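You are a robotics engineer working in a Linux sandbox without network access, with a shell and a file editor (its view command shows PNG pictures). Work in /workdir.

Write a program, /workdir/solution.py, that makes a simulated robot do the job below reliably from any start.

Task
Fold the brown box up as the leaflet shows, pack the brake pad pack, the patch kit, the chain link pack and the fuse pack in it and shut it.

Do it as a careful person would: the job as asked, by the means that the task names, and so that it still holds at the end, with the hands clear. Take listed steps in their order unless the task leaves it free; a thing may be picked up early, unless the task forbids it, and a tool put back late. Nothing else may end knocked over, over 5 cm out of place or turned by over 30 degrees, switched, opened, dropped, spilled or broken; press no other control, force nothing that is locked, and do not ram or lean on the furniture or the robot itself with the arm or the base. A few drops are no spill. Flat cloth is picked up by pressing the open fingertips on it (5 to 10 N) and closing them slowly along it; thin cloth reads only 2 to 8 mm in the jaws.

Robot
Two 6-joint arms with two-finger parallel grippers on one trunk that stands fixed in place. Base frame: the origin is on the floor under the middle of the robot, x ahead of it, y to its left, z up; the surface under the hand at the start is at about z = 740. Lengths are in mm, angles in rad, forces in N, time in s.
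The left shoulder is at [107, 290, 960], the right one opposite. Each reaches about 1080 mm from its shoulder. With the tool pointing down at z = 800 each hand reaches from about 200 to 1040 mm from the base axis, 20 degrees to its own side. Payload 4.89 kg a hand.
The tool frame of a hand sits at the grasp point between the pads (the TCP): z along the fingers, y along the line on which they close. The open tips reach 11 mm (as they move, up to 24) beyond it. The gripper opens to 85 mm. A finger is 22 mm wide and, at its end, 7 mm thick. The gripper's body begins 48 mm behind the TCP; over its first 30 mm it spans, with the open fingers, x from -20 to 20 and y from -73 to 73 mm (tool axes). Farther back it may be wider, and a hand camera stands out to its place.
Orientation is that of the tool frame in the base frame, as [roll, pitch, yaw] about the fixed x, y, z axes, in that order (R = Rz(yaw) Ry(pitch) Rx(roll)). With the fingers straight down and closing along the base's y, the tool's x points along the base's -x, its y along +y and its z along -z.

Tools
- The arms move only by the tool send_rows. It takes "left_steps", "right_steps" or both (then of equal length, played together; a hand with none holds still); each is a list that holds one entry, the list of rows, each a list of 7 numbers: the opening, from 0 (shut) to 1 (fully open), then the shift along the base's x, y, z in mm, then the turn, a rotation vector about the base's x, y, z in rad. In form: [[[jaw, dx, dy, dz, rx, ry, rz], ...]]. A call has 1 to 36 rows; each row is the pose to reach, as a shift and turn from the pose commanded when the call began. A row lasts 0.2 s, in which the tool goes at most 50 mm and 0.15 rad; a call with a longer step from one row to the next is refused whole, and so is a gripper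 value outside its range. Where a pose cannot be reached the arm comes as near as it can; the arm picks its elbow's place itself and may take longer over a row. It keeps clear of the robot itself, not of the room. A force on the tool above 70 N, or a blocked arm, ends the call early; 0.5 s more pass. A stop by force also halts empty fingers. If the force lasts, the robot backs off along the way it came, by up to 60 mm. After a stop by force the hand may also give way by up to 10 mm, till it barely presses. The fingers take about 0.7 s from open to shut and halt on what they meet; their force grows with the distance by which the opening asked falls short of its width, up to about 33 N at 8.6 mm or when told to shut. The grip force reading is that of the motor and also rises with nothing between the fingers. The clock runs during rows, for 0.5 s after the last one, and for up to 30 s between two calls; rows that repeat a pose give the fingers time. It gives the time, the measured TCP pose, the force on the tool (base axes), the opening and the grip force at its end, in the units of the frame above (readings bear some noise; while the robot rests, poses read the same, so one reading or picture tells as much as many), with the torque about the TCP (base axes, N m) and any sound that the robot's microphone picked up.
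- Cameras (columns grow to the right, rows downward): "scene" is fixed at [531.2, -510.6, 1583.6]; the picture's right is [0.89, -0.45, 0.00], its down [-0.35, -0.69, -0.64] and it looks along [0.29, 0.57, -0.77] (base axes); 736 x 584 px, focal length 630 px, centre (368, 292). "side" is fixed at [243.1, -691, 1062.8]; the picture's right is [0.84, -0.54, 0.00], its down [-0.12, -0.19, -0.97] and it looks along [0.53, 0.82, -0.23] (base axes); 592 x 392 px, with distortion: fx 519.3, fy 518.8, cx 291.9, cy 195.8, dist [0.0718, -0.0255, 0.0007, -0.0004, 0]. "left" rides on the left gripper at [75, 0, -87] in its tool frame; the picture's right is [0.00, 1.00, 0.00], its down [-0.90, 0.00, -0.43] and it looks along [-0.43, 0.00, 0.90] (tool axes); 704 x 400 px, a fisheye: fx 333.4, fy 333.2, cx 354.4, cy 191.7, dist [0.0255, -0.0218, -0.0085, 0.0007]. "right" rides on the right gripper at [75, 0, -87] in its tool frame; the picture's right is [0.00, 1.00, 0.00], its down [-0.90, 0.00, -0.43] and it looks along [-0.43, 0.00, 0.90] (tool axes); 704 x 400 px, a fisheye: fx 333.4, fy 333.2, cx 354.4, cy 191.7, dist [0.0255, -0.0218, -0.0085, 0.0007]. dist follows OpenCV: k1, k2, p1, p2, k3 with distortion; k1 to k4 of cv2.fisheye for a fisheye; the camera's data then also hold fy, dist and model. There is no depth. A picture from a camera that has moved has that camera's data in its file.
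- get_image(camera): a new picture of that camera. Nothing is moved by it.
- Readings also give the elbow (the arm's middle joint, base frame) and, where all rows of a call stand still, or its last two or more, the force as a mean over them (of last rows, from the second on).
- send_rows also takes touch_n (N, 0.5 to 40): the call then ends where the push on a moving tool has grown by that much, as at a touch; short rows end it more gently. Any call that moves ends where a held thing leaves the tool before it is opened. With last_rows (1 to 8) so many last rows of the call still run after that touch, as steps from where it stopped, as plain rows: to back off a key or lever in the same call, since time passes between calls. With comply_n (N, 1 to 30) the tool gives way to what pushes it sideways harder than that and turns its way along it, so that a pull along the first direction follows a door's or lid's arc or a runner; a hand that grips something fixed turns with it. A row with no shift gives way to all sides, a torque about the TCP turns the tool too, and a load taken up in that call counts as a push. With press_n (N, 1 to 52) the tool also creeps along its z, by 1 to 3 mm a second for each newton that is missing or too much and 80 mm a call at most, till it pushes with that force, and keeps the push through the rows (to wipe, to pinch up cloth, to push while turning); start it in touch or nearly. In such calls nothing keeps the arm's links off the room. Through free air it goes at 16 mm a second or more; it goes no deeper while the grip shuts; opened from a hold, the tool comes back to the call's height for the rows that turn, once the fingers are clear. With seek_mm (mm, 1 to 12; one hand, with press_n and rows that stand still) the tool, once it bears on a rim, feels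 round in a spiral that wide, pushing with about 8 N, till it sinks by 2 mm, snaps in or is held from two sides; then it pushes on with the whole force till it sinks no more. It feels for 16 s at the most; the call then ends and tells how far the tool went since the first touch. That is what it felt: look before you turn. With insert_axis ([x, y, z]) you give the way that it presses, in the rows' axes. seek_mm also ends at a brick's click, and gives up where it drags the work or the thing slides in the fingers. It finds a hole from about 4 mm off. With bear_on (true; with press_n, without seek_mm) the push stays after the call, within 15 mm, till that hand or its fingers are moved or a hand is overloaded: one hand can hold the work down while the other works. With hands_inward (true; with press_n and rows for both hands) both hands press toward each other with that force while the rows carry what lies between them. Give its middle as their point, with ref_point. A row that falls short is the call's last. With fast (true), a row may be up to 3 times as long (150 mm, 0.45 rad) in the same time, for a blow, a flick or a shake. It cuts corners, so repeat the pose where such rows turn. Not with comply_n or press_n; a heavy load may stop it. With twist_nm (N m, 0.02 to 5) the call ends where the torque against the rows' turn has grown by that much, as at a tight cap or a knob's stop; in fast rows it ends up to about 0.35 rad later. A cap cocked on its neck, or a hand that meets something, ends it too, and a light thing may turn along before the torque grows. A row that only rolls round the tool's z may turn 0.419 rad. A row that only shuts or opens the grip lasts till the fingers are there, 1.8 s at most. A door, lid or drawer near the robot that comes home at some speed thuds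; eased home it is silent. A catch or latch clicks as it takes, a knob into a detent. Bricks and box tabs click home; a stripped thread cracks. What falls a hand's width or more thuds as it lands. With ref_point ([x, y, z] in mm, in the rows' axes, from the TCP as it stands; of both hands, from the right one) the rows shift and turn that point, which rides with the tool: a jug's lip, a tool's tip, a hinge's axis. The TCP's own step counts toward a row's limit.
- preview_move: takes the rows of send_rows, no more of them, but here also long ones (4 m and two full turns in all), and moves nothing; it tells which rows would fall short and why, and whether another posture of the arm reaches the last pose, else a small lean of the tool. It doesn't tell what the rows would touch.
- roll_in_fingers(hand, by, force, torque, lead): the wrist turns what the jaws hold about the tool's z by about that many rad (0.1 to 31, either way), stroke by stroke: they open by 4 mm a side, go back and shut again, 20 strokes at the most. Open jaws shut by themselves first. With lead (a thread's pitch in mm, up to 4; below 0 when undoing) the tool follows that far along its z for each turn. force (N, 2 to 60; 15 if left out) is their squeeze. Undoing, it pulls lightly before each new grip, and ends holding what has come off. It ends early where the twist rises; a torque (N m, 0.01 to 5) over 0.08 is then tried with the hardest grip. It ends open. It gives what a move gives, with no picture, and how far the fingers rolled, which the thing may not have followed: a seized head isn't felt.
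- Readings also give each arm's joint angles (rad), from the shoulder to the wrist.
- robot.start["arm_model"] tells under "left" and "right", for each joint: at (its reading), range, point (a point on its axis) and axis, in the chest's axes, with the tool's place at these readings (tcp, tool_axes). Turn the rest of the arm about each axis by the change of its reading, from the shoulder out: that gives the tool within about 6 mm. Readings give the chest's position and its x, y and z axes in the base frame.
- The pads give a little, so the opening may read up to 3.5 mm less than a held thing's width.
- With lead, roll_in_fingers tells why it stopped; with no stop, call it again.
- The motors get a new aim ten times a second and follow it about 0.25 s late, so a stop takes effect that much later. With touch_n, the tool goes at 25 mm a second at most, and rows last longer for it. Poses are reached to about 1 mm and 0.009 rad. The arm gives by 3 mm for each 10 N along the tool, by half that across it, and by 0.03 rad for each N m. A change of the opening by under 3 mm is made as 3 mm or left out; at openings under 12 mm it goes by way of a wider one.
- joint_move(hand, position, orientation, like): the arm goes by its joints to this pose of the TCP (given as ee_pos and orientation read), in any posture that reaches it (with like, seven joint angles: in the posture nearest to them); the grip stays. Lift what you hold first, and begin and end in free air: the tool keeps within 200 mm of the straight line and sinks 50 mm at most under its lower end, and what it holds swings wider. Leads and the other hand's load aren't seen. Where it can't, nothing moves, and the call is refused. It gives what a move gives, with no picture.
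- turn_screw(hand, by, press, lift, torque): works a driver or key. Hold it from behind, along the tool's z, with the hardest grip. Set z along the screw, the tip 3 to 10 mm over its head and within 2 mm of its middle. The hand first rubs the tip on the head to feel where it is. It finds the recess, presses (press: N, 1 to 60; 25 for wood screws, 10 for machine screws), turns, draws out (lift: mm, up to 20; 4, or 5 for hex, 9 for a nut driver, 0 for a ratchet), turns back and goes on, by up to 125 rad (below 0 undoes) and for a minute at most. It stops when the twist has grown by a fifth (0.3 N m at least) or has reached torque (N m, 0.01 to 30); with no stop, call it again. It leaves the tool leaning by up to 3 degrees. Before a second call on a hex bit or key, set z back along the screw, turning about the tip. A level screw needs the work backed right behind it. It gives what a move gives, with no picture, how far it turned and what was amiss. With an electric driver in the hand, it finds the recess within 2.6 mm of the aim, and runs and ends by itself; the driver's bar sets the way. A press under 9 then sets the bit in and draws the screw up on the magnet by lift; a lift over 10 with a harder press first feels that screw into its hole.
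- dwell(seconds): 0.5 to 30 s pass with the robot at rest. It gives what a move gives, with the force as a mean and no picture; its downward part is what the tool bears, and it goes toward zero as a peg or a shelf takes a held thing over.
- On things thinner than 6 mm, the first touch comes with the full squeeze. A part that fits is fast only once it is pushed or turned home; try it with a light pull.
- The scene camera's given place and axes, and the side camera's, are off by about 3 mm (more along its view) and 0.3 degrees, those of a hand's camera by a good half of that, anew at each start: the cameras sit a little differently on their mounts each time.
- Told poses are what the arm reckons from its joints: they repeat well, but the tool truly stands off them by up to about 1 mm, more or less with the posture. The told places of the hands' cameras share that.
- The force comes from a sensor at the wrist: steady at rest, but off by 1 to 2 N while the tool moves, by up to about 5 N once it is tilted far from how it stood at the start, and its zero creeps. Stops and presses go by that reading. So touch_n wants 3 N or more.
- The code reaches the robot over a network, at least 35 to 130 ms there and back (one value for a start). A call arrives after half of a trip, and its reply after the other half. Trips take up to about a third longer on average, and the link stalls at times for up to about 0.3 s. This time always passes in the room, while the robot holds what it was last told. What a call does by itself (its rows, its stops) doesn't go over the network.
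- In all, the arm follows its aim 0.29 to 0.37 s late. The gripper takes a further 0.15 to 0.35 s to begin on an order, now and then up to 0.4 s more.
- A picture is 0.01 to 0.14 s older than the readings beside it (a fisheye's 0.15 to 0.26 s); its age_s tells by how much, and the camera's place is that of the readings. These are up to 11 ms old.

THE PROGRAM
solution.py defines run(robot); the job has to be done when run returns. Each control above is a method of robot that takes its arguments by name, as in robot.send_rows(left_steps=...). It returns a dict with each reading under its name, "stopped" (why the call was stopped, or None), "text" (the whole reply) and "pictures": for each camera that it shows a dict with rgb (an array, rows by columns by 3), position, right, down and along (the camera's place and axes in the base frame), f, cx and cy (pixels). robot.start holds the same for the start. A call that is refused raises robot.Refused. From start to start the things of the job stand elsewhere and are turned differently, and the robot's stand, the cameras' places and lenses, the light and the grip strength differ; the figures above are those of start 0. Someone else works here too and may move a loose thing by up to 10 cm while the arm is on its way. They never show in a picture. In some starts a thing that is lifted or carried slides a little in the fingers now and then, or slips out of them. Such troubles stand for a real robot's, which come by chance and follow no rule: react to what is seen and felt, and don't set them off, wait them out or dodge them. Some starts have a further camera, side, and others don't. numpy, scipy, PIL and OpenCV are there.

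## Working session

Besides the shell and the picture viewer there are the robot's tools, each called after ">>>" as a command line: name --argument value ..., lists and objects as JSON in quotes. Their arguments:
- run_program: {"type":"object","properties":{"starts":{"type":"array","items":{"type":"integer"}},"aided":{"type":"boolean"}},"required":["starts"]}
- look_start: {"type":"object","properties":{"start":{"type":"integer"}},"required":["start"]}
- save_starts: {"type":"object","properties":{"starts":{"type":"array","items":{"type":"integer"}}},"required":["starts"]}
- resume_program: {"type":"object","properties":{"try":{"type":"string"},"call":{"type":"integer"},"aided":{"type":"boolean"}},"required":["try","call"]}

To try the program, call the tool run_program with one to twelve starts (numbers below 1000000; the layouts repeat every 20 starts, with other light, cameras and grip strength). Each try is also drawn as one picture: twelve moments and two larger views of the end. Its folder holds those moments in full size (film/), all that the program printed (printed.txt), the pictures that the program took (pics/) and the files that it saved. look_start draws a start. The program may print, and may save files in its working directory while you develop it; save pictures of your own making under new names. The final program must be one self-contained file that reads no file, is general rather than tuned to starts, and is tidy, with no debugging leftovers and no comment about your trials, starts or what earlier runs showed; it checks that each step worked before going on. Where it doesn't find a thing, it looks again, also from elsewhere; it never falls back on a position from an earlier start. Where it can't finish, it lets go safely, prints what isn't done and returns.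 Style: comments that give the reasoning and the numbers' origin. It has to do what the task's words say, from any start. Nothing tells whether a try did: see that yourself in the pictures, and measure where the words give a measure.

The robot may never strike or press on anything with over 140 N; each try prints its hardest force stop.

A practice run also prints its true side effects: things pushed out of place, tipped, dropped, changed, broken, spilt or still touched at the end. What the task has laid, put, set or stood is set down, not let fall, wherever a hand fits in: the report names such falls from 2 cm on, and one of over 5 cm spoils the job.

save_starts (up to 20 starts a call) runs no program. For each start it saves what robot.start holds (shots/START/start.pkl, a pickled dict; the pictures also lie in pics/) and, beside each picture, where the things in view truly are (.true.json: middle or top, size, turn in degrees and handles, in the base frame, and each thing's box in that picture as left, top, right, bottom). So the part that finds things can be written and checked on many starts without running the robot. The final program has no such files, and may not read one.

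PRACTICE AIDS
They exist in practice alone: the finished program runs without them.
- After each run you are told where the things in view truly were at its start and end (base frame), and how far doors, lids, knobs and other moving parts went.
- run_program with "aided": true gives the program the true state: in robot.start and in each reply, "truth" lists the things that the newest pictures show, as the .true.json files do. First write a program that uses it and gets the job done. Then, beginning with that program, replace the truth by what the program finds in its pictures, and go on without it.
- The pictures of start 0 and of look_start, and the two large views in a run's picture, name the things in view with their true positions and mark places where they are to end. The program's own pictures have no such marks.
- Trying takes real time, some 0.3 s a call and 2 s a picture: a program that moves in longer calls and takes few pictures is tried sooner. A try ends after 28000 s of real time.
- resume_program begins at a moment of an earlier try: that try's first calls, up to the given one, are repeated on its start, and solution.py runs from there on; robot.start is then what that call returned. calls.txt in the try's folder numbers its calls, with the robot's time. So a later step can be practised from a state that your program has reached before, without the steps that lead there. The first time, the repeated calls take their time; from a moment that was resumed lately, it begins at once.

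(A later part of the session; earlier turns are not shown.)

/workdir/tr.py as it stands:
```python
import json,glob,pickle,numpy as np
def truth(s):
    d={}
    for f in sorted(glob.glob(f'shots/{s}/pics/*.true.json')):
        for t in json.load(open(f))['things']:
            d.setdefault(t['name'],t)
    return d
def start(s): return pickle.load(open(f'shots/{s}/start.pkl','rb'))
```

View /workdir/v/scenes1.png

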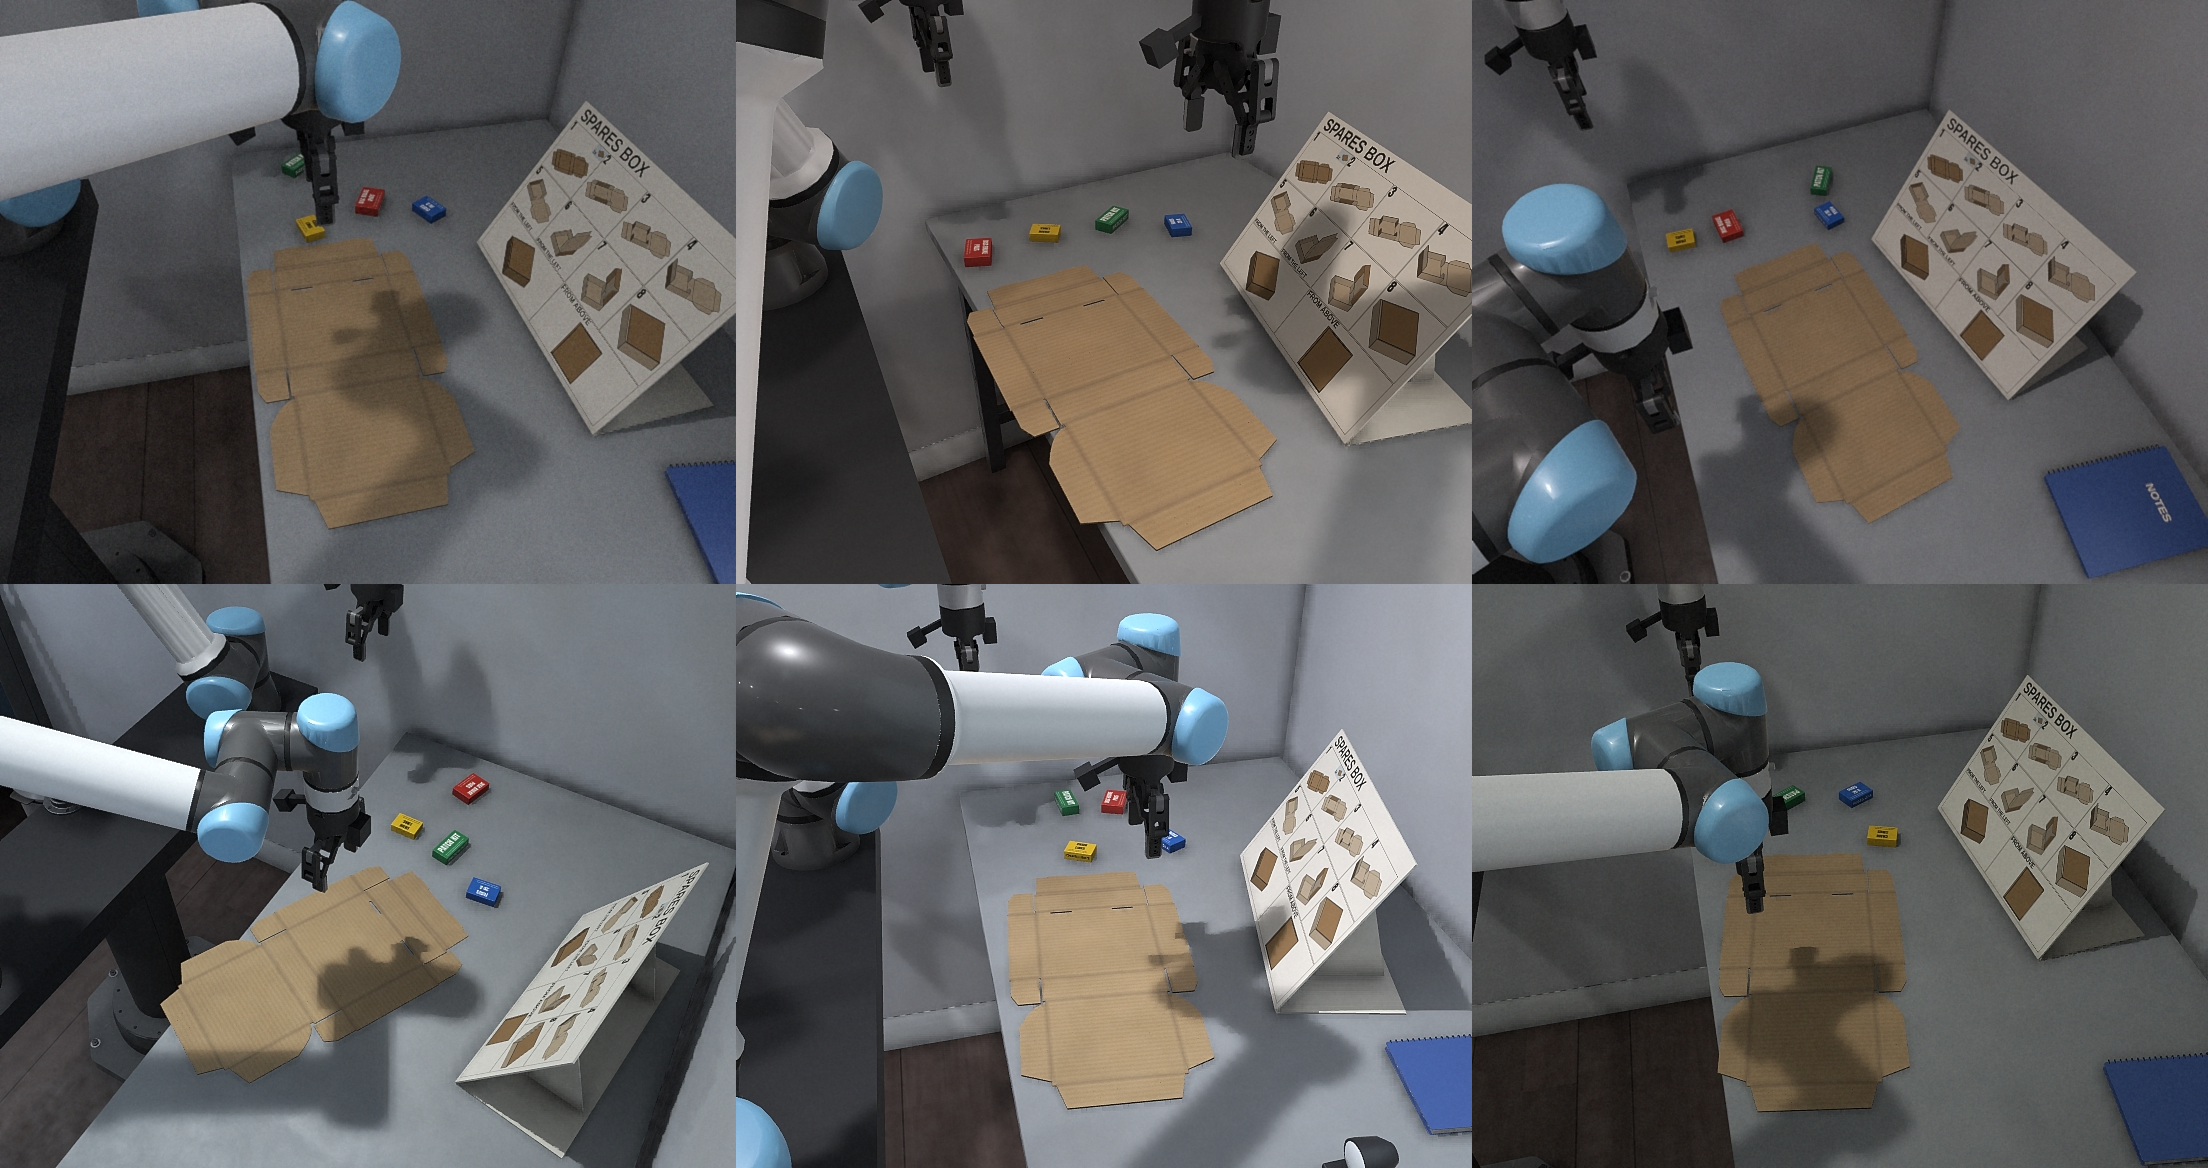

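View /workdir/v/scenes2.png

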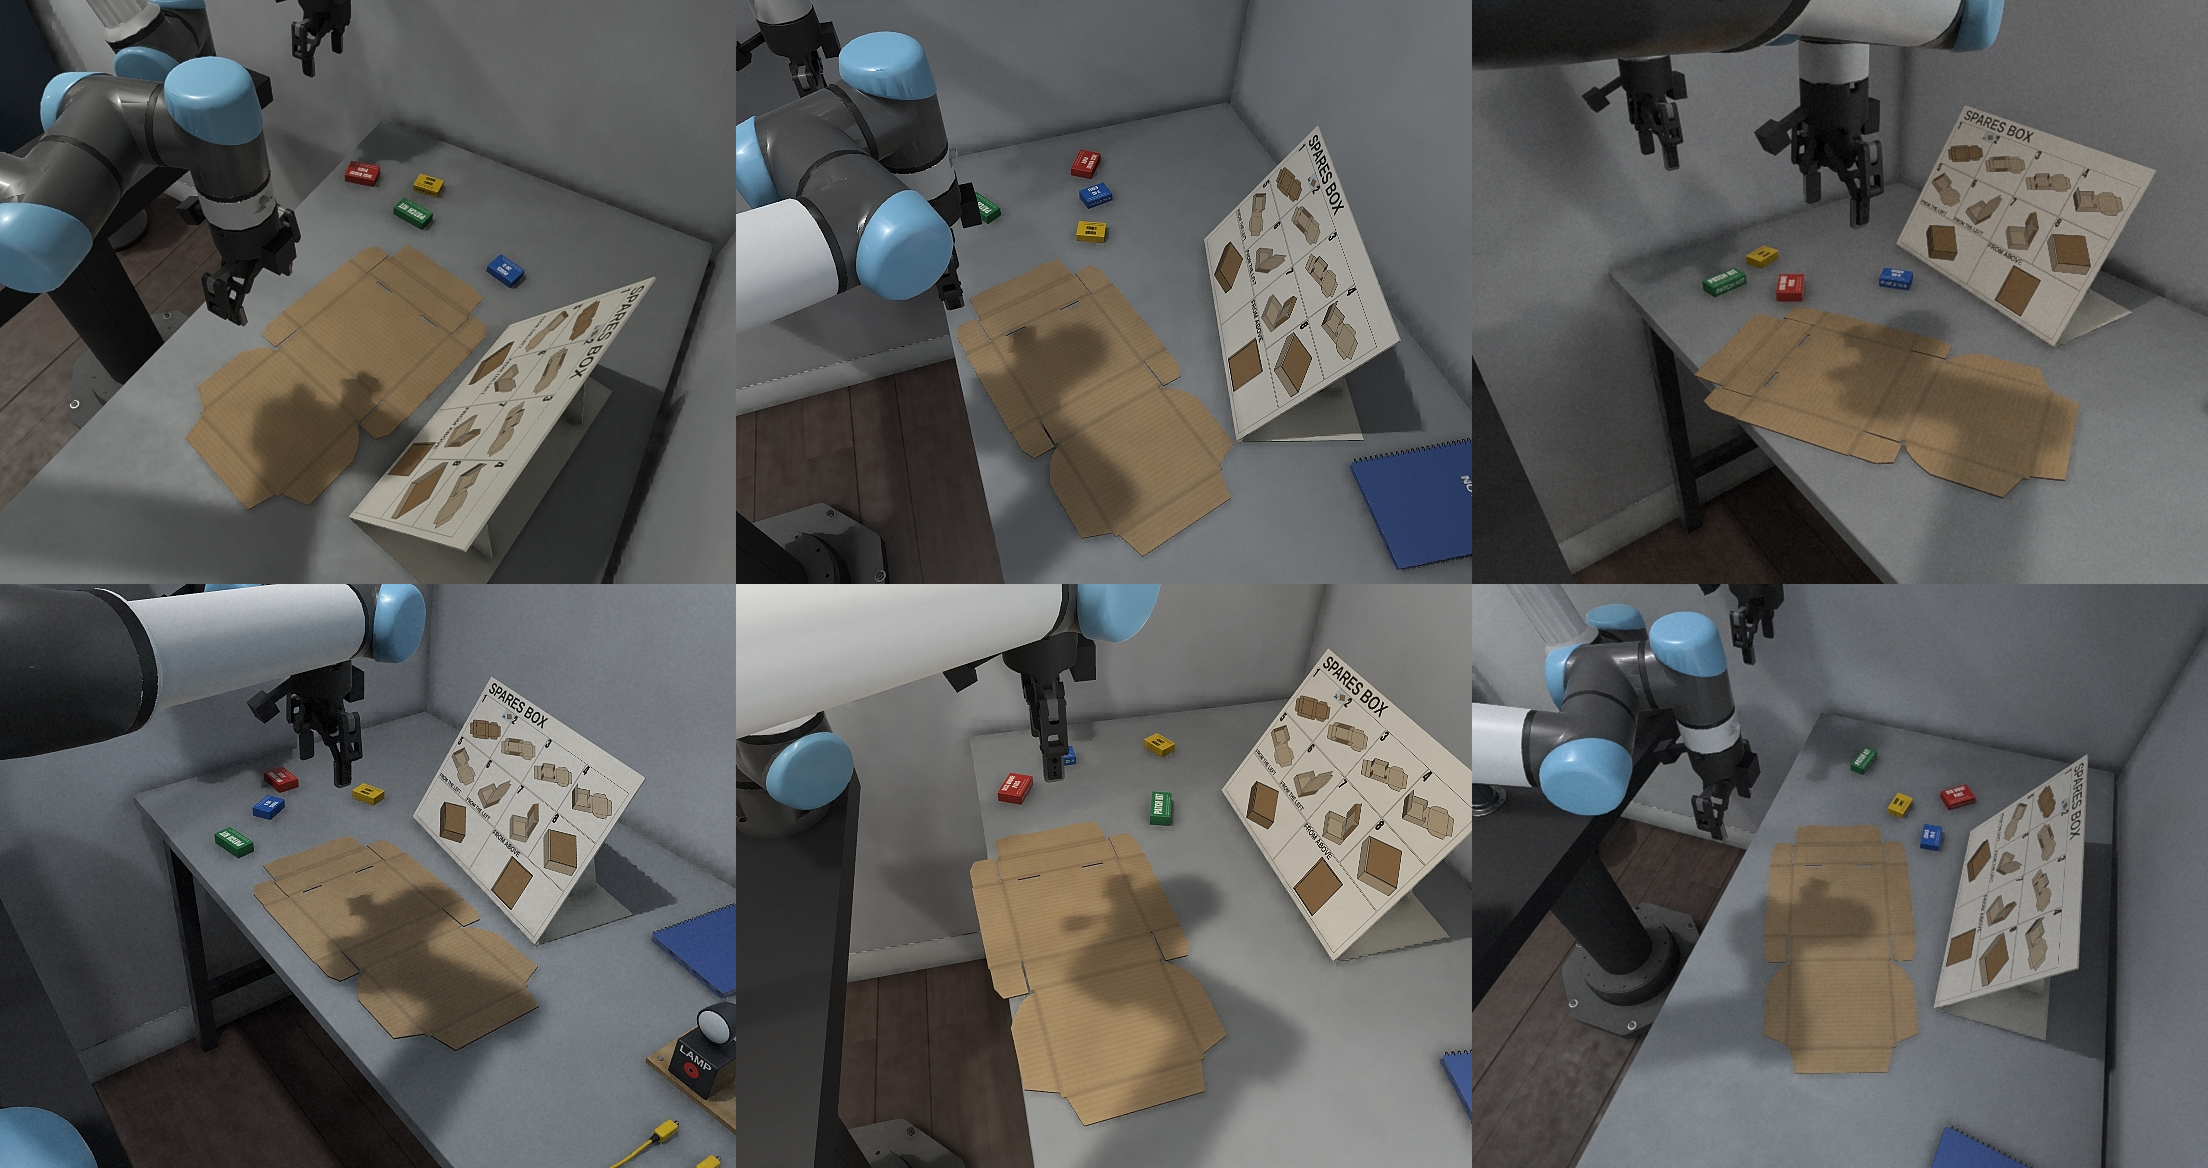

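```bash
cd /workdir; python3 -c "
from tr import *
import collections
acc=collections.defaultdict(list)
for s in range(20):
    d=truth(s)
    b=d['brown box']
    # refine yaw from parts
    c=np.array(b['centre'][:2]); f=np.array(d['brown box lid flap']['pivot'][:2])
    v=c-f; v/=np.linalg.norm(v); u=np.array([v[1],-v[0]])
    R=np.array([u,v])
    for n,t in d.items():
        for k in ['centre','pivot','top']:
            if k in t and ('box' in n): acc[n,k].append(list(R@(np.array(t[k][:2])-c))+[t[k][2]])
        if 'handles' in t: acc[n,'h'].append(list(R@(np.array(t['handles'][0][:2])-c))+[t['handles'][0][2]])
        if 'axis' in t: acc[n,'axis'].append(list(R@np.array(t['axis'][:2]))+[0]); acc[n,'so'].append(t['shut_open']+[t['now']])
    print(s,d.get('box leaflet'))
for k in sorted(acc): print(k,np.round(np.mean(acc[k],0),2),np.round(np.std(acc[k],0),1),len(acc[k]))
"
```

```text
0 NoneTraceback (most recent call last):
  File "<string>", line 9, in <module>
    c=np.array(b['centre'][:2]); f=np.array(d['brown box lid flap']['pivot'][:2])
                                            ~^^^^^^^^^^^^^^^^^^^^^^
KeyError: 'brown box lid flap'
```

```bash
cd /workdir; python3 -c "
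from tr import *
import collections
acc=collections.defaultdict(list)
for s in range(20):
    d=truth(s)
    b=d['brown box']
    # refine yaw from parts
    c=np.array(b['centre'][:2])
    if d.get('box leaflet'): print(s,b['centre'],d.get('box leaflet'))
    if 'brown box lid flap' not in d: continue
    f=np.array(d['brown box lid flap']['pivot'][:2])
    v=c-f; v/=np.linalg.norm(v); u=np.array([v[1],-v[0]])
    R=np.array([u,v])
    for n,t in d.items():
        for k in ['centre','pivot','top']:
            if k in t and ('brown box' in n): acc[n,k].append(list(R@(np.array(t[k][:2])-c))+[t[k][2]])
        if 'handles' in t: acc[n,'h'].append(list(R@(np.array(t['handles'][0][:2])-c))+[t['handles'][0][2]])
        if 'axis' in t: acc[n,'axis'].append(list(R@np.array(t['axis'][:2]))+[0]); acc[n,'so'].append(t['shut_open']+[t['now']])
for k in sorted(acc): print(k,np.round(np.mean(acc[k],0),2),np.round(np.std(acc[k],0),1),len(acc[k]))
"
```

```text
7 [446.0, 136.0, 741.0] {'name': 'box leaflet', 'centre': [787.0, -12.0, 873.0], 'size': [420.0, 193.0, 265.0], 'yaw': -105.0, 'tilt': 0, 'foot_top_z': [740.0, 1005.0], 'box': [-14, 239, 201, 478]}
12 [724.0, 109.0, 741.0] {'name': 'box leaflet', 'centre': [979.0, 20.0, 873.0], 'size': [420.0, 193.0, 265.0], 'yaw': -99.0, 'tilt': 0, 'foot_top_z': [740.0, 1005.0], 'box': [82, 348, 279, 518]}
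('brown box', 'centre') [  0.   0. 741.] [0. 0. 0.] 7
('brown box back wall', 'axis') [-1. -0.  0.] [0. 0. 0.] 7
('brown box back wall', 'centre') [-1.2000e-01 -1.1148e+02  7.4100e+02] [0.2 0.4 0. ] 7
('brown box back wall', 'pivot') [ 2.500e-01 -8.659e+01  7.410e+02] [0.5 0.3 0. ] 7
('brown box back wall', 'so') [90.  0.  0.] [0. 0. 0.] 7
('brown box front wall', 'axis') [ 1. -0.  0.] [0. 0. 0.] 3
('brown box front wall', 'centre') [-3.3000e-01  1.1156e+02  7.4100e+02] [0.4 0.3 0. ] 3
('brown box front wall', 'pivot') [-6.000e-02  8.666e+01  7.410e+02] [0.2 0.3 0. ] 3
('brown box front wall', 'so') [90.  0.  0.] [0. 0. 0.] 3
('brown box inner wall', 'axis') [1. 0. 0.] [0. 0. 0.] 3
('brown box inner wall', 'centre') [9.0000e-02 1.6605e+02 7.4100e+02] [0.5 0.4 0. ] 3
('brown box inner wall', 'h') [-2.2000e-01  1.8228e+02  7.4100e+02] [0.5 0.4 0. ] 3
('brown box inner wall', 'pivot') [-1.7000e-01  1.4207e+02  7.4100e+02] [0.4 0.2 0. ] 3
('brown box inner wall', 'so') [90.  0.  0.] [0. 0. 0.] 3
('brown box inside', 'top') [ 8.00e-02 -2.06e+00  7.43e+02] [0.6 0.1 0. ] 7
('brown box left back ear', 'axis') [-1.  0.  0.] [0. 0. 0.] 5
('brown box left back ear', 'centre') [ 121.07 -110.96  741.  ] [0.5 0.3 0. ] 5
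('brown box left back ear', 'h') [ 111.02 -132.14  741.  ] [0.4 0.4 0. ] 5
('brown box left back ear', 'pivot') [121.51 -83.32 741.  ] [0.4 0.2 0. ] 5
('brown box left back ear', 'so') [90.  0.  0.] [0. 0. 0.] 5
('brown box left lid wing', 'axis') [-0. -1.  0.] [0. 0. 0.] 5
('brown box left lid wing', 'centre') [ 110.93 -220.55  741.  ] [0.3 0.3 0. ] 5
('brown box left lid wing', 'h') [ 124.94 -231.67  741.  ] [0.4 0.2 0. ] 5
('brown box left lid wing', 'pivot') [  91.92 -217.37  741.  ] [0.4 0.2 0. ] 5
('brown box left lid wing', 'so') [90.  0.  0.] [0. 0. 0.] 5
('brown box left side', 'axis') [-0. -1.  0.] [0. 0. 0.] 4
('brown box left side', 'centre') [ 1.21e+02 -4.30e-01  7.41e+02] [0.2 0.1 0. ] 4
('brown box left side', 'pivot') [ 9.635e+01 -2.000e-01  7.410e+02] [0.2 0.5 0. ] 4
('brown box left side', 'so') [90.  0.  0.] [0. 0. 0.] 4
('brown box lid', 'axis') [-1. -0.  0.] [0. 0. 0.] 7
('brown box lid', 'centre') [-1.0000e-02 -2.1756e+02  7.4100e+02] [0.2 0.3 0. ] 7
('brown box lid', 'pivot') [-2.4000e-01 -1.3581e+02  7.4100e+02] [0.4 0.3 0. ] 7
('brown box lid', 'so') [90.  0.  0.] [0. 0. 0.] 7
('brown box lid flap', 'axis') [-1. -0.  0.] [0. 0. 0.] 7
('brown box lid flap', 'centre') [ 3.0000e-02 -3.1877e+02  7.4100e+02] [0.4 0.3 0. ] 7
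('brown box lid flap', 'h') [ 4.0000e-02 -3.3162e+02  7.4100e+02] [0.3 0.3 0. ] 7
('brown box lid flap', 'pivot') [  -0.  -298.6  741. ] [0.  0.4 0. ] 7
('brown box lid flap', 'so') [90.  0.  0.] [0. 0. 0.] 7
('brown box right back ear', 'axis') [-1. -0.  0.] [0. 0. 0.] 7
('brown box right back ear', 'centre') [-120.99 -110.99  741.  ] [0.3 0.3 0. ] 7
('brown box right back ear', 'h') [-116.62 -131.79  741.  ] [0.3 0.3 0. ] 7
('brown box right back ear', 'pivot') [-121.91  -83.35  741.  ] [0.3 0.3 0. ] 7
('brown box right back ear', 'so') [90.  0.  0.] [0. 0. 0.] 7
('brown box right front ear', 'axis') [1. 0. 0.] [0. 0. 0.] 4
('brown box right front ear', 'centre') [-120.98  112.56  741.  ] [0.4 0.2 0. ] 4
('brown box right front ear', 'h') [-116.73  135.08  741.  ] [0.7 0.4 0. ] 4
('brown box right front ear', 'pivot') [-121.52   83.02  741.  ] [0.7 0.5 0. ] 4
('brown box right front ear', 'so') [90.  0.  0.] [0. 0. 0.] 4
('brown box right lid wing', 'axis') [-0.  1.  0.] [0. 0. 0.] 7
('brown box right lid wing', 'centre') [-110.81 -220.44  741.  ] [0.3 0.1 0. ] 7
('brown box right lid wing', 'h') [-124.87 -231.96  741.  ] [0.3 0.3 0. ] 7
('brown box right lid wing', 'pivot') [ -91.8  -217.43  741.  ] [0.4 0.3 0. ] 7
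('brown box right lid wing', 'so') [90.  0.  0.] [0. 0. 0.] 7
('brown box right side', 'axis') [-0.  1.  0.] [0. 0. 0.] 7
('brown box right side', 'centre') [-1.211e+02 -2.200e-01  7.410e+02] [0.4 0.4 0. ] 7
('brown box right side', 'pivot') [-9.654e+01 -1.900e-01  7.410e+02] [0.5 0.4 0. ] 7
('brown box right side', 'so') [90.  0.  0.] [0. 0. 0.] 7
('brown box wall top', 'axis') [0.99 0.   0.  ] [0. 0. 0.] 1
('brown box wall top', 'centre') [ -1.22 139.26 741.  ] [0. 0. 0.] 1
('brown box wall top', 'pivot') [-7.4000e-01  1.3613e+02  7.4100e+02] [0. 0. 0.] 1
('brown box wall top', 'so') [90.  0.  0.] [0. 0. 0.] 1
```

```bash
cd /workdir; mkdir -p dev; python3 -m pip list 2>/dev/null | head -40; cat > dev/lib0.py <<'E'
import json, math, time
import numpy as np
import cv2
from scipy.spatial.transform import Rotation as Rot

def rpy2R(o): return Rot.from_euler('xyz', o).as_matrix()
def rv(v): return Rot.from_rotvec(v).as_matrix()
def logR(R): return Rot.from_matrix(R).as_rotvec()
def unit(v):
    v = np.asarray(v, float); return v / np.linalg.norm(v)
def frame(z, x):
    z = unit(z); x = np.asarray(x, float); x = unit(x - z * (x @ z))
    return np.column_stack([x, np.cross(z, x), z])

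class Rig:
    def __init__(s, robot):
        s.r = robot; s.last = robot.start
        s.p = {}; s.R = {}; s.jaw = {}
        for h in ('left', 'right'):
            s.sync(h); s.jaw[h] = min(1.0, s.last[h + '_opening'] / 85.0)
    def sync(s, h):
        s.p[h] = np.array(s.last[h + '_ee_pos'], float); s.R[h] = rpy2R(s.last[h + '_orientation'])
    def pos(s, h): return np.array(s.last[h + '_ee_pos'], float)
    def force(s, h): return np.array(s.last[h + '_force'], float)
    def dens(s, h, way, step, turn):
        out = []; p, R, j = s.p[h], s.R[h], s.jaw[h]
        for w in way:
            q = p if w[0] is None else np.asarray(w[0], float)
            Q = R if w[1] is None else w[1]
            j = j if len(w) < 3 or w[2] is None else w[2]
            d = logR(Q @ R.T)
            n = max(1, math.ceil(max(np.linalg.norm(q - p) / step, np.linalg.norm(d) / turn)))
            out += [(p + (q - p) * i / n, rv(d * i / n) @ R, j) for i in range(1, n + 1)]
            p, R = q, Q
        return out
    def go(s, left=None, right=None, step=40, turn=0.14, **kw):
        P = {h: s.dens(h, w, step, turn) for h, w in (('left', left), ('right', right)) if w}
        n = max(len(v) for v in P.values())
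        for v in P.values(): v += [v[-1]] * (n - len(v))
        for a in range(0, n, 36):
            args = {h + '_steps': [[[float(j)] + [float(x) for x in p - s.p[h]] + [float(x) for x in logR(R @ s.R[h].T)] for p, R, j in v[a:a + 36]]] for h, v in P.items()}
            s.last = s.r.send_rows(**args, **kw)
            for h, v in P.items():
                s.p[h], s.R[h], s.jaw[h] = v[a:a + 36][-1]
                if s.last['stopped'] or kw.get('press_n') or kw.get('comply_n'): s.sync(h)
            if s.last['stopped']:
                print('STOP', s.last['stopped']); break
        return s.last
    def pic(s, cam):
        r = s.r.get_image(camera=cam); s.rep = r
        return r['pictures'][cam]
E
cat > dev/e1.py <<'E'
def run(robot):
    g = Rig(robot)
    D = np.array([0, 0, -1.])
    # leaflet close-ups
    R = frame([1, 0, -0.35], [0, 0, 1])
    def camR(along, down):
        # tool rotation that gives this camera direction
        C = frame(along, np.cross(down, along))   # right, down, along
        Ct = np.array([[0, 1, 0], [-0.903, 0, -0.43], [-0.43, 0, 0.903]]).T
        return Rot.from_matrix(C @ Ct.T).as_matrix()
    r = g.go(right=[([700, -100, 1000], None)])
    print(r['text']); print(r.keys(), r.get('pictures', {}).keys())
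    for cp in ([700, 20, 1000], [740, -130, 960], [720, 160, 960], [700, 40, 900]):
        R = camR(D, [1, 0, 0])
        g.go(right=[(np.array(cp) - R @ [75, 0, -87], R)])
        robot.dwell(seconds=0.5)
        g.pic('right'); print(g.rep['text'])
    g.pic('scene'); g.pic('side')
    for cp in ([880, 40, 1020], [930, 130, 1000], [930, -50, 1000]):
        R = camR([0.85, 0, -0.5], [0, 0, -1])
        g.go(right=[([760, -50, 1050], None)])
        r = g.go(right=[(np.array(cp) - R @ [75, 0, -87], R)])
        robot.dwell(seconds=0.5)
        g.pic('right'); print(g.rep['text'])
    g.pic('scene'); g.pic('side')
E
cat dev/lib0.py dev/e1.py > solution.py
```

```text
(no output)
```

```bash
cd /workdir; sed -i 's/camR(\[0.85, 0, -0.5\], \[0, 0, -1\])/camR([0.8, 0, -0.6], [0, 0, 1])/' dev/e1.py; cat dev/lib0.py dev/e1.py > solution.py; python3 -c "
from tr import *
p=start(0)['pictures']['scene']
for (u,v),z in [((362,235),740),((543,380),740),((430,79),1005),((657,211),1005)]:
    d=p['right']*(u-p['cx'])/p['f']+p['down']*(v-p['cy'])/p['f']+p['along']
    print(p['position']+d*(z-p['position'][2])/d[2])
"
```

```text
[897.69252539 235.9914266  740.        ]
[1007.55099213 -173.39039451  740.        ]
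[1043.03519763  272.00950376 1005.        ]
[1152.12437159 -136.17774655 1005.        ]
```

```bash
cd /workdir; sed -i 's/(\[880, 40, 1020\], \[930, 130, 1000\], \[930, -50, 1000\])/([830, 20, 1020], [860, 120, 1010], [900, -60, 1010])/' dev/e1.py; cat dev/lib0.py dev/e1.py > solution.py
```

```text
(no output)
```

>>> run_program --starts '[0]' --aided true

```text
start 0: the program ran to its end; ended at 33 s after 29 calls; force stops 0; side effects: none; picture: runs/002_start0/film.png
truly, at the start (base frame, mm): brown box middle [745.0, 79.0, 741.0], turned -173.0 degrees; brake pad pack middle [613.0, 309.0, 750.0], turned 145.0 degrees; brown box inside top [746.0, 77.0, 743.0], turned -173.0 degrees; patch kit middle [689.0, 413.0, 750.0], turned -157.0 degrees; chain link pack middle [881.0, 408.0, 749.0], turned -44.0 degrees; fuse pack middle [710.0, 325.0, 749.0], turned 78.0 degrees; brown box right back ear middle [638.0, -45.0, 741.0], turned to 0.0 degrees (shut 90.0, open 0.0); brown box right lid wing middle [661.0, -153.0, 741.0], turned to 0.0 degrees (shut 90.0, open 0.0); brown box right side middle [625.0, 65.0, 741.0], turned to 0.0 degrees (shut 90.0, open 0.0); brown box back wall middle [758.0, -31.0, 741.0], turned to -0.0 degrees (shut 90.0, open 0.0); brown box lid middle [771.0, -137.0, 741.0], turned to 0.0 degrees (shut 90.0, open 0.0); brown box right front ear middle [612.0, 177.0, 741.0], turned to -0.0 degrees (shut 90.0, open 0.0); brown box lid flap middle [783.0, -237.0, 741.0], turned to 0.0 degrees (shut 90.0, open 0.0); brown box front wall middle [732.0, 190.0, 741.0], turned to -0.0 degrees (shut 90.0, open 0.0); brown box left lid wing middle [881.0, -127.0, 741.0], turned to 0.0 degrees (shut 90.0, open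 0.0); brown box left back ear middle [879.0, -17.0, 741.0], turned to 0.0 degrees (shut 90.0, open 0.0)
truly, at the end (base frame, mm): brown box middle [745.0, 79.0, 741.0], turned -173.0 degrees; brake pad pack middle [613.0, 309.0, 750.0], turned 145.0 degrees; brown box inside top [746.0, 77.0, 743.0], turned -173.0 degrees; patch kit middle [689.0, 413.0, 750.0], turned -157.0 degrees; chain link pack middle [881.0, 408.0, 749.0], turned -44.0 degrees; fuse pack middle [710.0, 325.0, 749.0], turned 78.0 degrees; brown box left lid wing middle [881.0, -127.0, 741.0], turned to 0.0 degrees (shut 90.0, open 0.0); notebook middle [1140.0, -400.0, 746.0], turned -98.0 degrees; box leaflet middle [1046.0, 51.0, 873.0], turned -75.0 degrees; brown box lid flap middle [783.0, -237.0, 741.0], turned to 0.0 degrees (shut 90.0, open 0.0); brown box left back ear middle [879.0, -17.0, 741.0], turned to 0.0 degrees (shut 90.0, open 0.0); brown box lid middle [771.0, -137.0, 741.0], turned to 0.0 degrees (shut 90.0, open 0.0); brown box back wall middle [758.0, -31.0, 741.0], turned to -0.0 degrees (shut 90.0, open 0.0); brown box left side middle [866.0, 93.0, 741.0], turned to 0.0 degrees (shut 90.0, open 0.0); brown box right lid wing middle [661.0, -153.0, 741.0], turned to 0.0 degrees (shut 90.0, open 0.0)
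truly, parts that move: brown box right back ear turns from 90 (shut) to 0 (open) degrees: 0 at the start, 0 to 0 on the way, 0 at the end; brown box right lid wing turns from 90 (shut) to 0 (open) degrees: 0 at the start, 0 to 0 on the way, 0 at the end; brown box right side turns from 90 (shut) to 0 (open) degrees: 0 at the start, 0 to 0 on the way, 0 at the end; brown box back wall turns from 90 (shut) to 0 (open) degrees: -0 at the start, -0 to -0 on the way, -0 at the end; brown box lid turns from 90 (shut) to 0 (open) degrees: 0 at the start, 0 to 0 on the way, 0 at the end; brown box right front ear turns from 90 (shut) to 0 (open) degrees: -0 at the start, -0 to -0 on the way, -0 at the end; brown box lid flap turns from 90 (shut) to 0 (open) degrees: 0 at the start, 0 to 0 on the way, 0 at the end; brown box front wall turns from 90 (shut) to 0 (open) degrees: -0 at the start, -0 to -0 on the way, -0 at the end
t: 1.5
left_ee_pos: [393.7, 398.8, 1079.8]
left_orientation: [3.141, 0.0, -3.142]
left_force: [-0.1, 0.0, 0.1]
left_wrist_torque: [0.02, -0.02, 0.0]
left_opening: 85.3
left_grip_force: 0.1
left_joint angles: [-0.349, -0.45, 0.0, 2.075, 1.625, 1.571, -0.349]
left_elbow: [-110.9, 349.8, 1343.0]
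right_ee_pos: [700.0, -100.1, 1000.5]
right_orientation: [3.14, -0.002, 3.142]
right_force: [0.2, -0.3, 0.7]
right_wrist_torque: [0.05, 0.03, -0.01]
right_opening: 85.3
right_grip_force: 0.0
right_joint angles: [0.274, 0.543, 0.0, 1.236, 1.778, 1.569, 0.274]
right_elbow: [270.2, -354.1, 1323.9]
right joints allow a turn about the tool's z of: [2.793, -3.316]
chest position: [-0.1, -0.1, 960.0]
chest axes: [[1.0, 0.0, 0.0002], [0.0, 1.0, 0.0], [-0.0002, 0.0, 1.0]]
dict_keys(['stopped', 'text', 't', 'left_ee_pos', 'left_orientation', 'left_force', 'left_wrist_torque', 'left_opening', 'left_grip_force', 'left_joint angles', 'left_elbow', 'right_ee_pos', 'right_orientation', 'right_force', 'right_wrist_torque', 'right_opening', 'right_grip_force', 'right_joint angles', 'right_elbow', "right joints allow a turn about the tool's z of", 'chest position', 'chest axes', 'truth', 'pictures']) dict_keys([])
taken
taken
taken
taken
taken
taken
taken
```

```bash
cd /workdir; ls -R runs/002_start0; cat runs/002_start0/calls.txt | cut -c1-200
```

```text
runs/002_start0:
calls.txt
film
film.png
pics
printed.txt
solution.py

runs/002_start0/film:
00_0s.png
01_6s.png
02_6s.png
03_12s.png
04_13s.png
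05_19s.png
06_19s.png
07_25s.png
08_32s.png
09_33s.png
10_33s.png
11_33s.png

runs/002_start0/pics:
000_left.json
000_left.png
000_right.json
000_right.png
000_scene.json
000_scene.png
000_side.json
000_side.png
004_right.json
004_right.png
008_right.json
008_right.png
011_right.json
011_right.png
015_right.json
015_right.png
016_scene.json
016_scene.png
017_side.json
017_side.png
022_right.json
022_right.png
027_right.json
027_right.png
032_right.json
032_right.png
033_scene.json
033_scene.png
034_side.json
034_side.png
1 1.5 s send_rows
2 3.2 s send_rows
3 4.3 s dwell
4 4.4 s get_image
5 6.1 s send_rows
6 7.2 s dwell
7 7.3 s get_image
8 8.9 s send_rows
9 10.0 s dwell
10 10.1 s get_image
11 11.7 s send_rows
12 12.8 s dwell
13 12.9 s get_image
14 13.0 s get_image
15 13.1 s get_image
16 15.4 s send_rows
17 17.6 s send_rows
18 18.7 s dwell
19 18.8 s get_image
20 21.5 s send_rows
21 24.6 s send_rows
22 25.7 s dwell
23 25.8 s get_image
24 28.9 s send_rows
25 31.8 s send_rows
26 32.9 s dwell
27 33.0 s get_image
28 33.1 s get_image
29 33.2 s get_image
```

View /workdir/runs/002_start0/film.png

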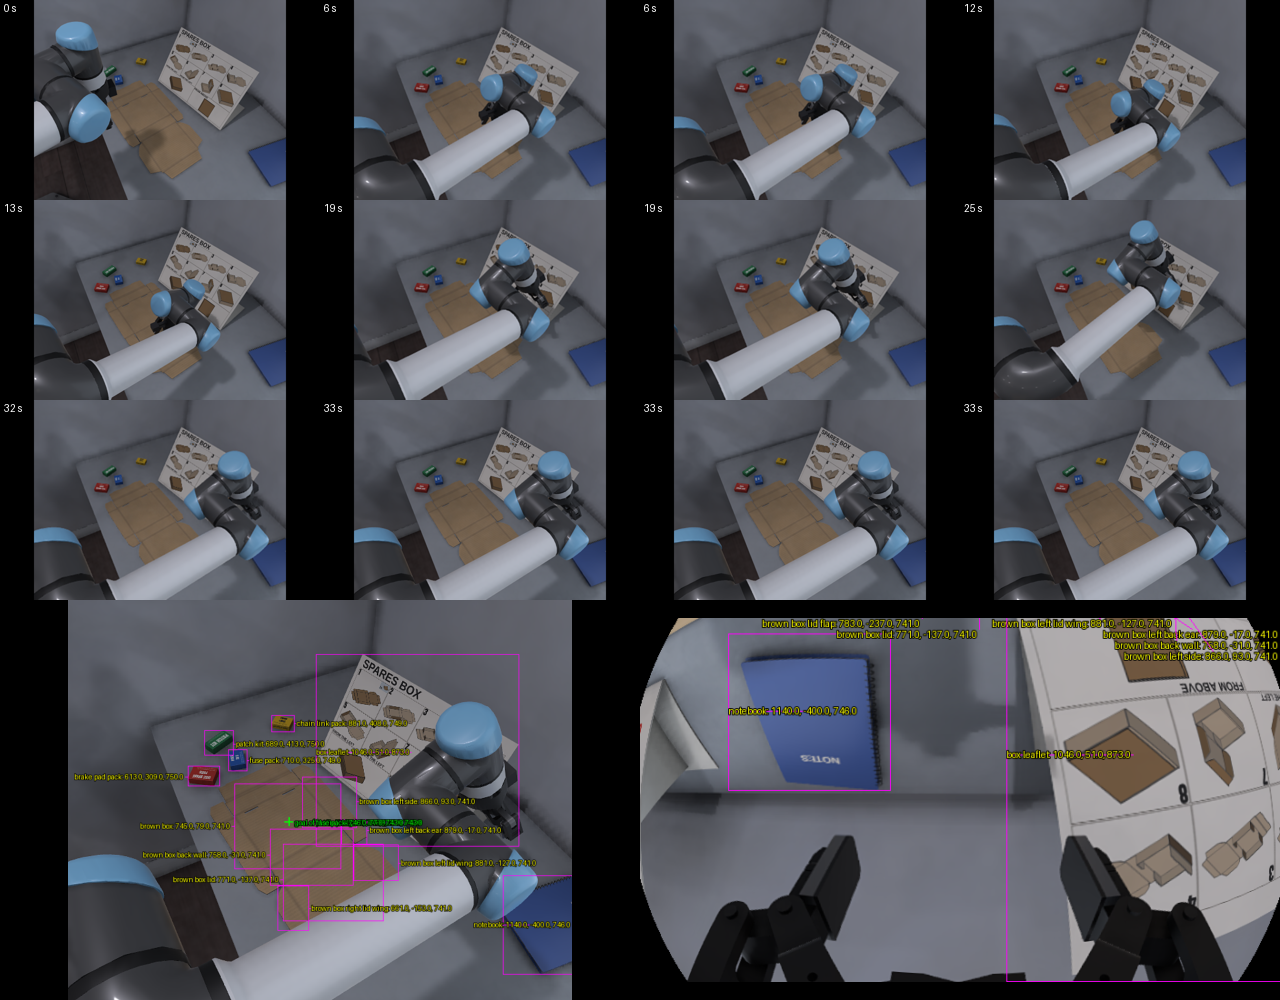

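```bash
cd /workdir; cat > dev/mont.py <<'E'
import sys
from PIL import Image, ImageDraw
def mont(files,out,cols=2,scale=1.0,rot=0):
    ims=[Image.open(f).convert('RGB') for f in files]
    if rot: ims=[i.rotate(rot,expand=True) for i in ims]
    ims=[i.resize((int(i.width*scale),int(i.height*scale)),Image.LANCZOS) for i in ims]
    w=max(i.width for i in ims);h=max(i.height for i in ims)
    W=Image.new('RGB',(w*cols,h*((len(ims)+cols-1)//cols)))
    for k,i in enumerate(ims):
        ImageDraw.Draw(i).text((4,4),files[k].split('/')[-1],fill=(255,255,0))
        W.paste(i,((k%cols)*w,(k//cols)*h))
    W.save(out)
if __name__=='__main__':
    mont(sys.argv[4:],sys.argv[1],int(sys.argv[2]),float(sys.argv[3]))
E
cd runs/002_start0/pics; python3 -c "
import sys; sys.path.insert(0,'/workdir/dev')
from mont import mont
mont(['004_right.png','008_right.png','011_right.png','015_right.png'],'/workdir/v/a.png',2,1.3)
mont(['022_right.png','027_right.png'],'/workdir/v/b.png',1,1.8,180)
"
```

```text
(no output)
```

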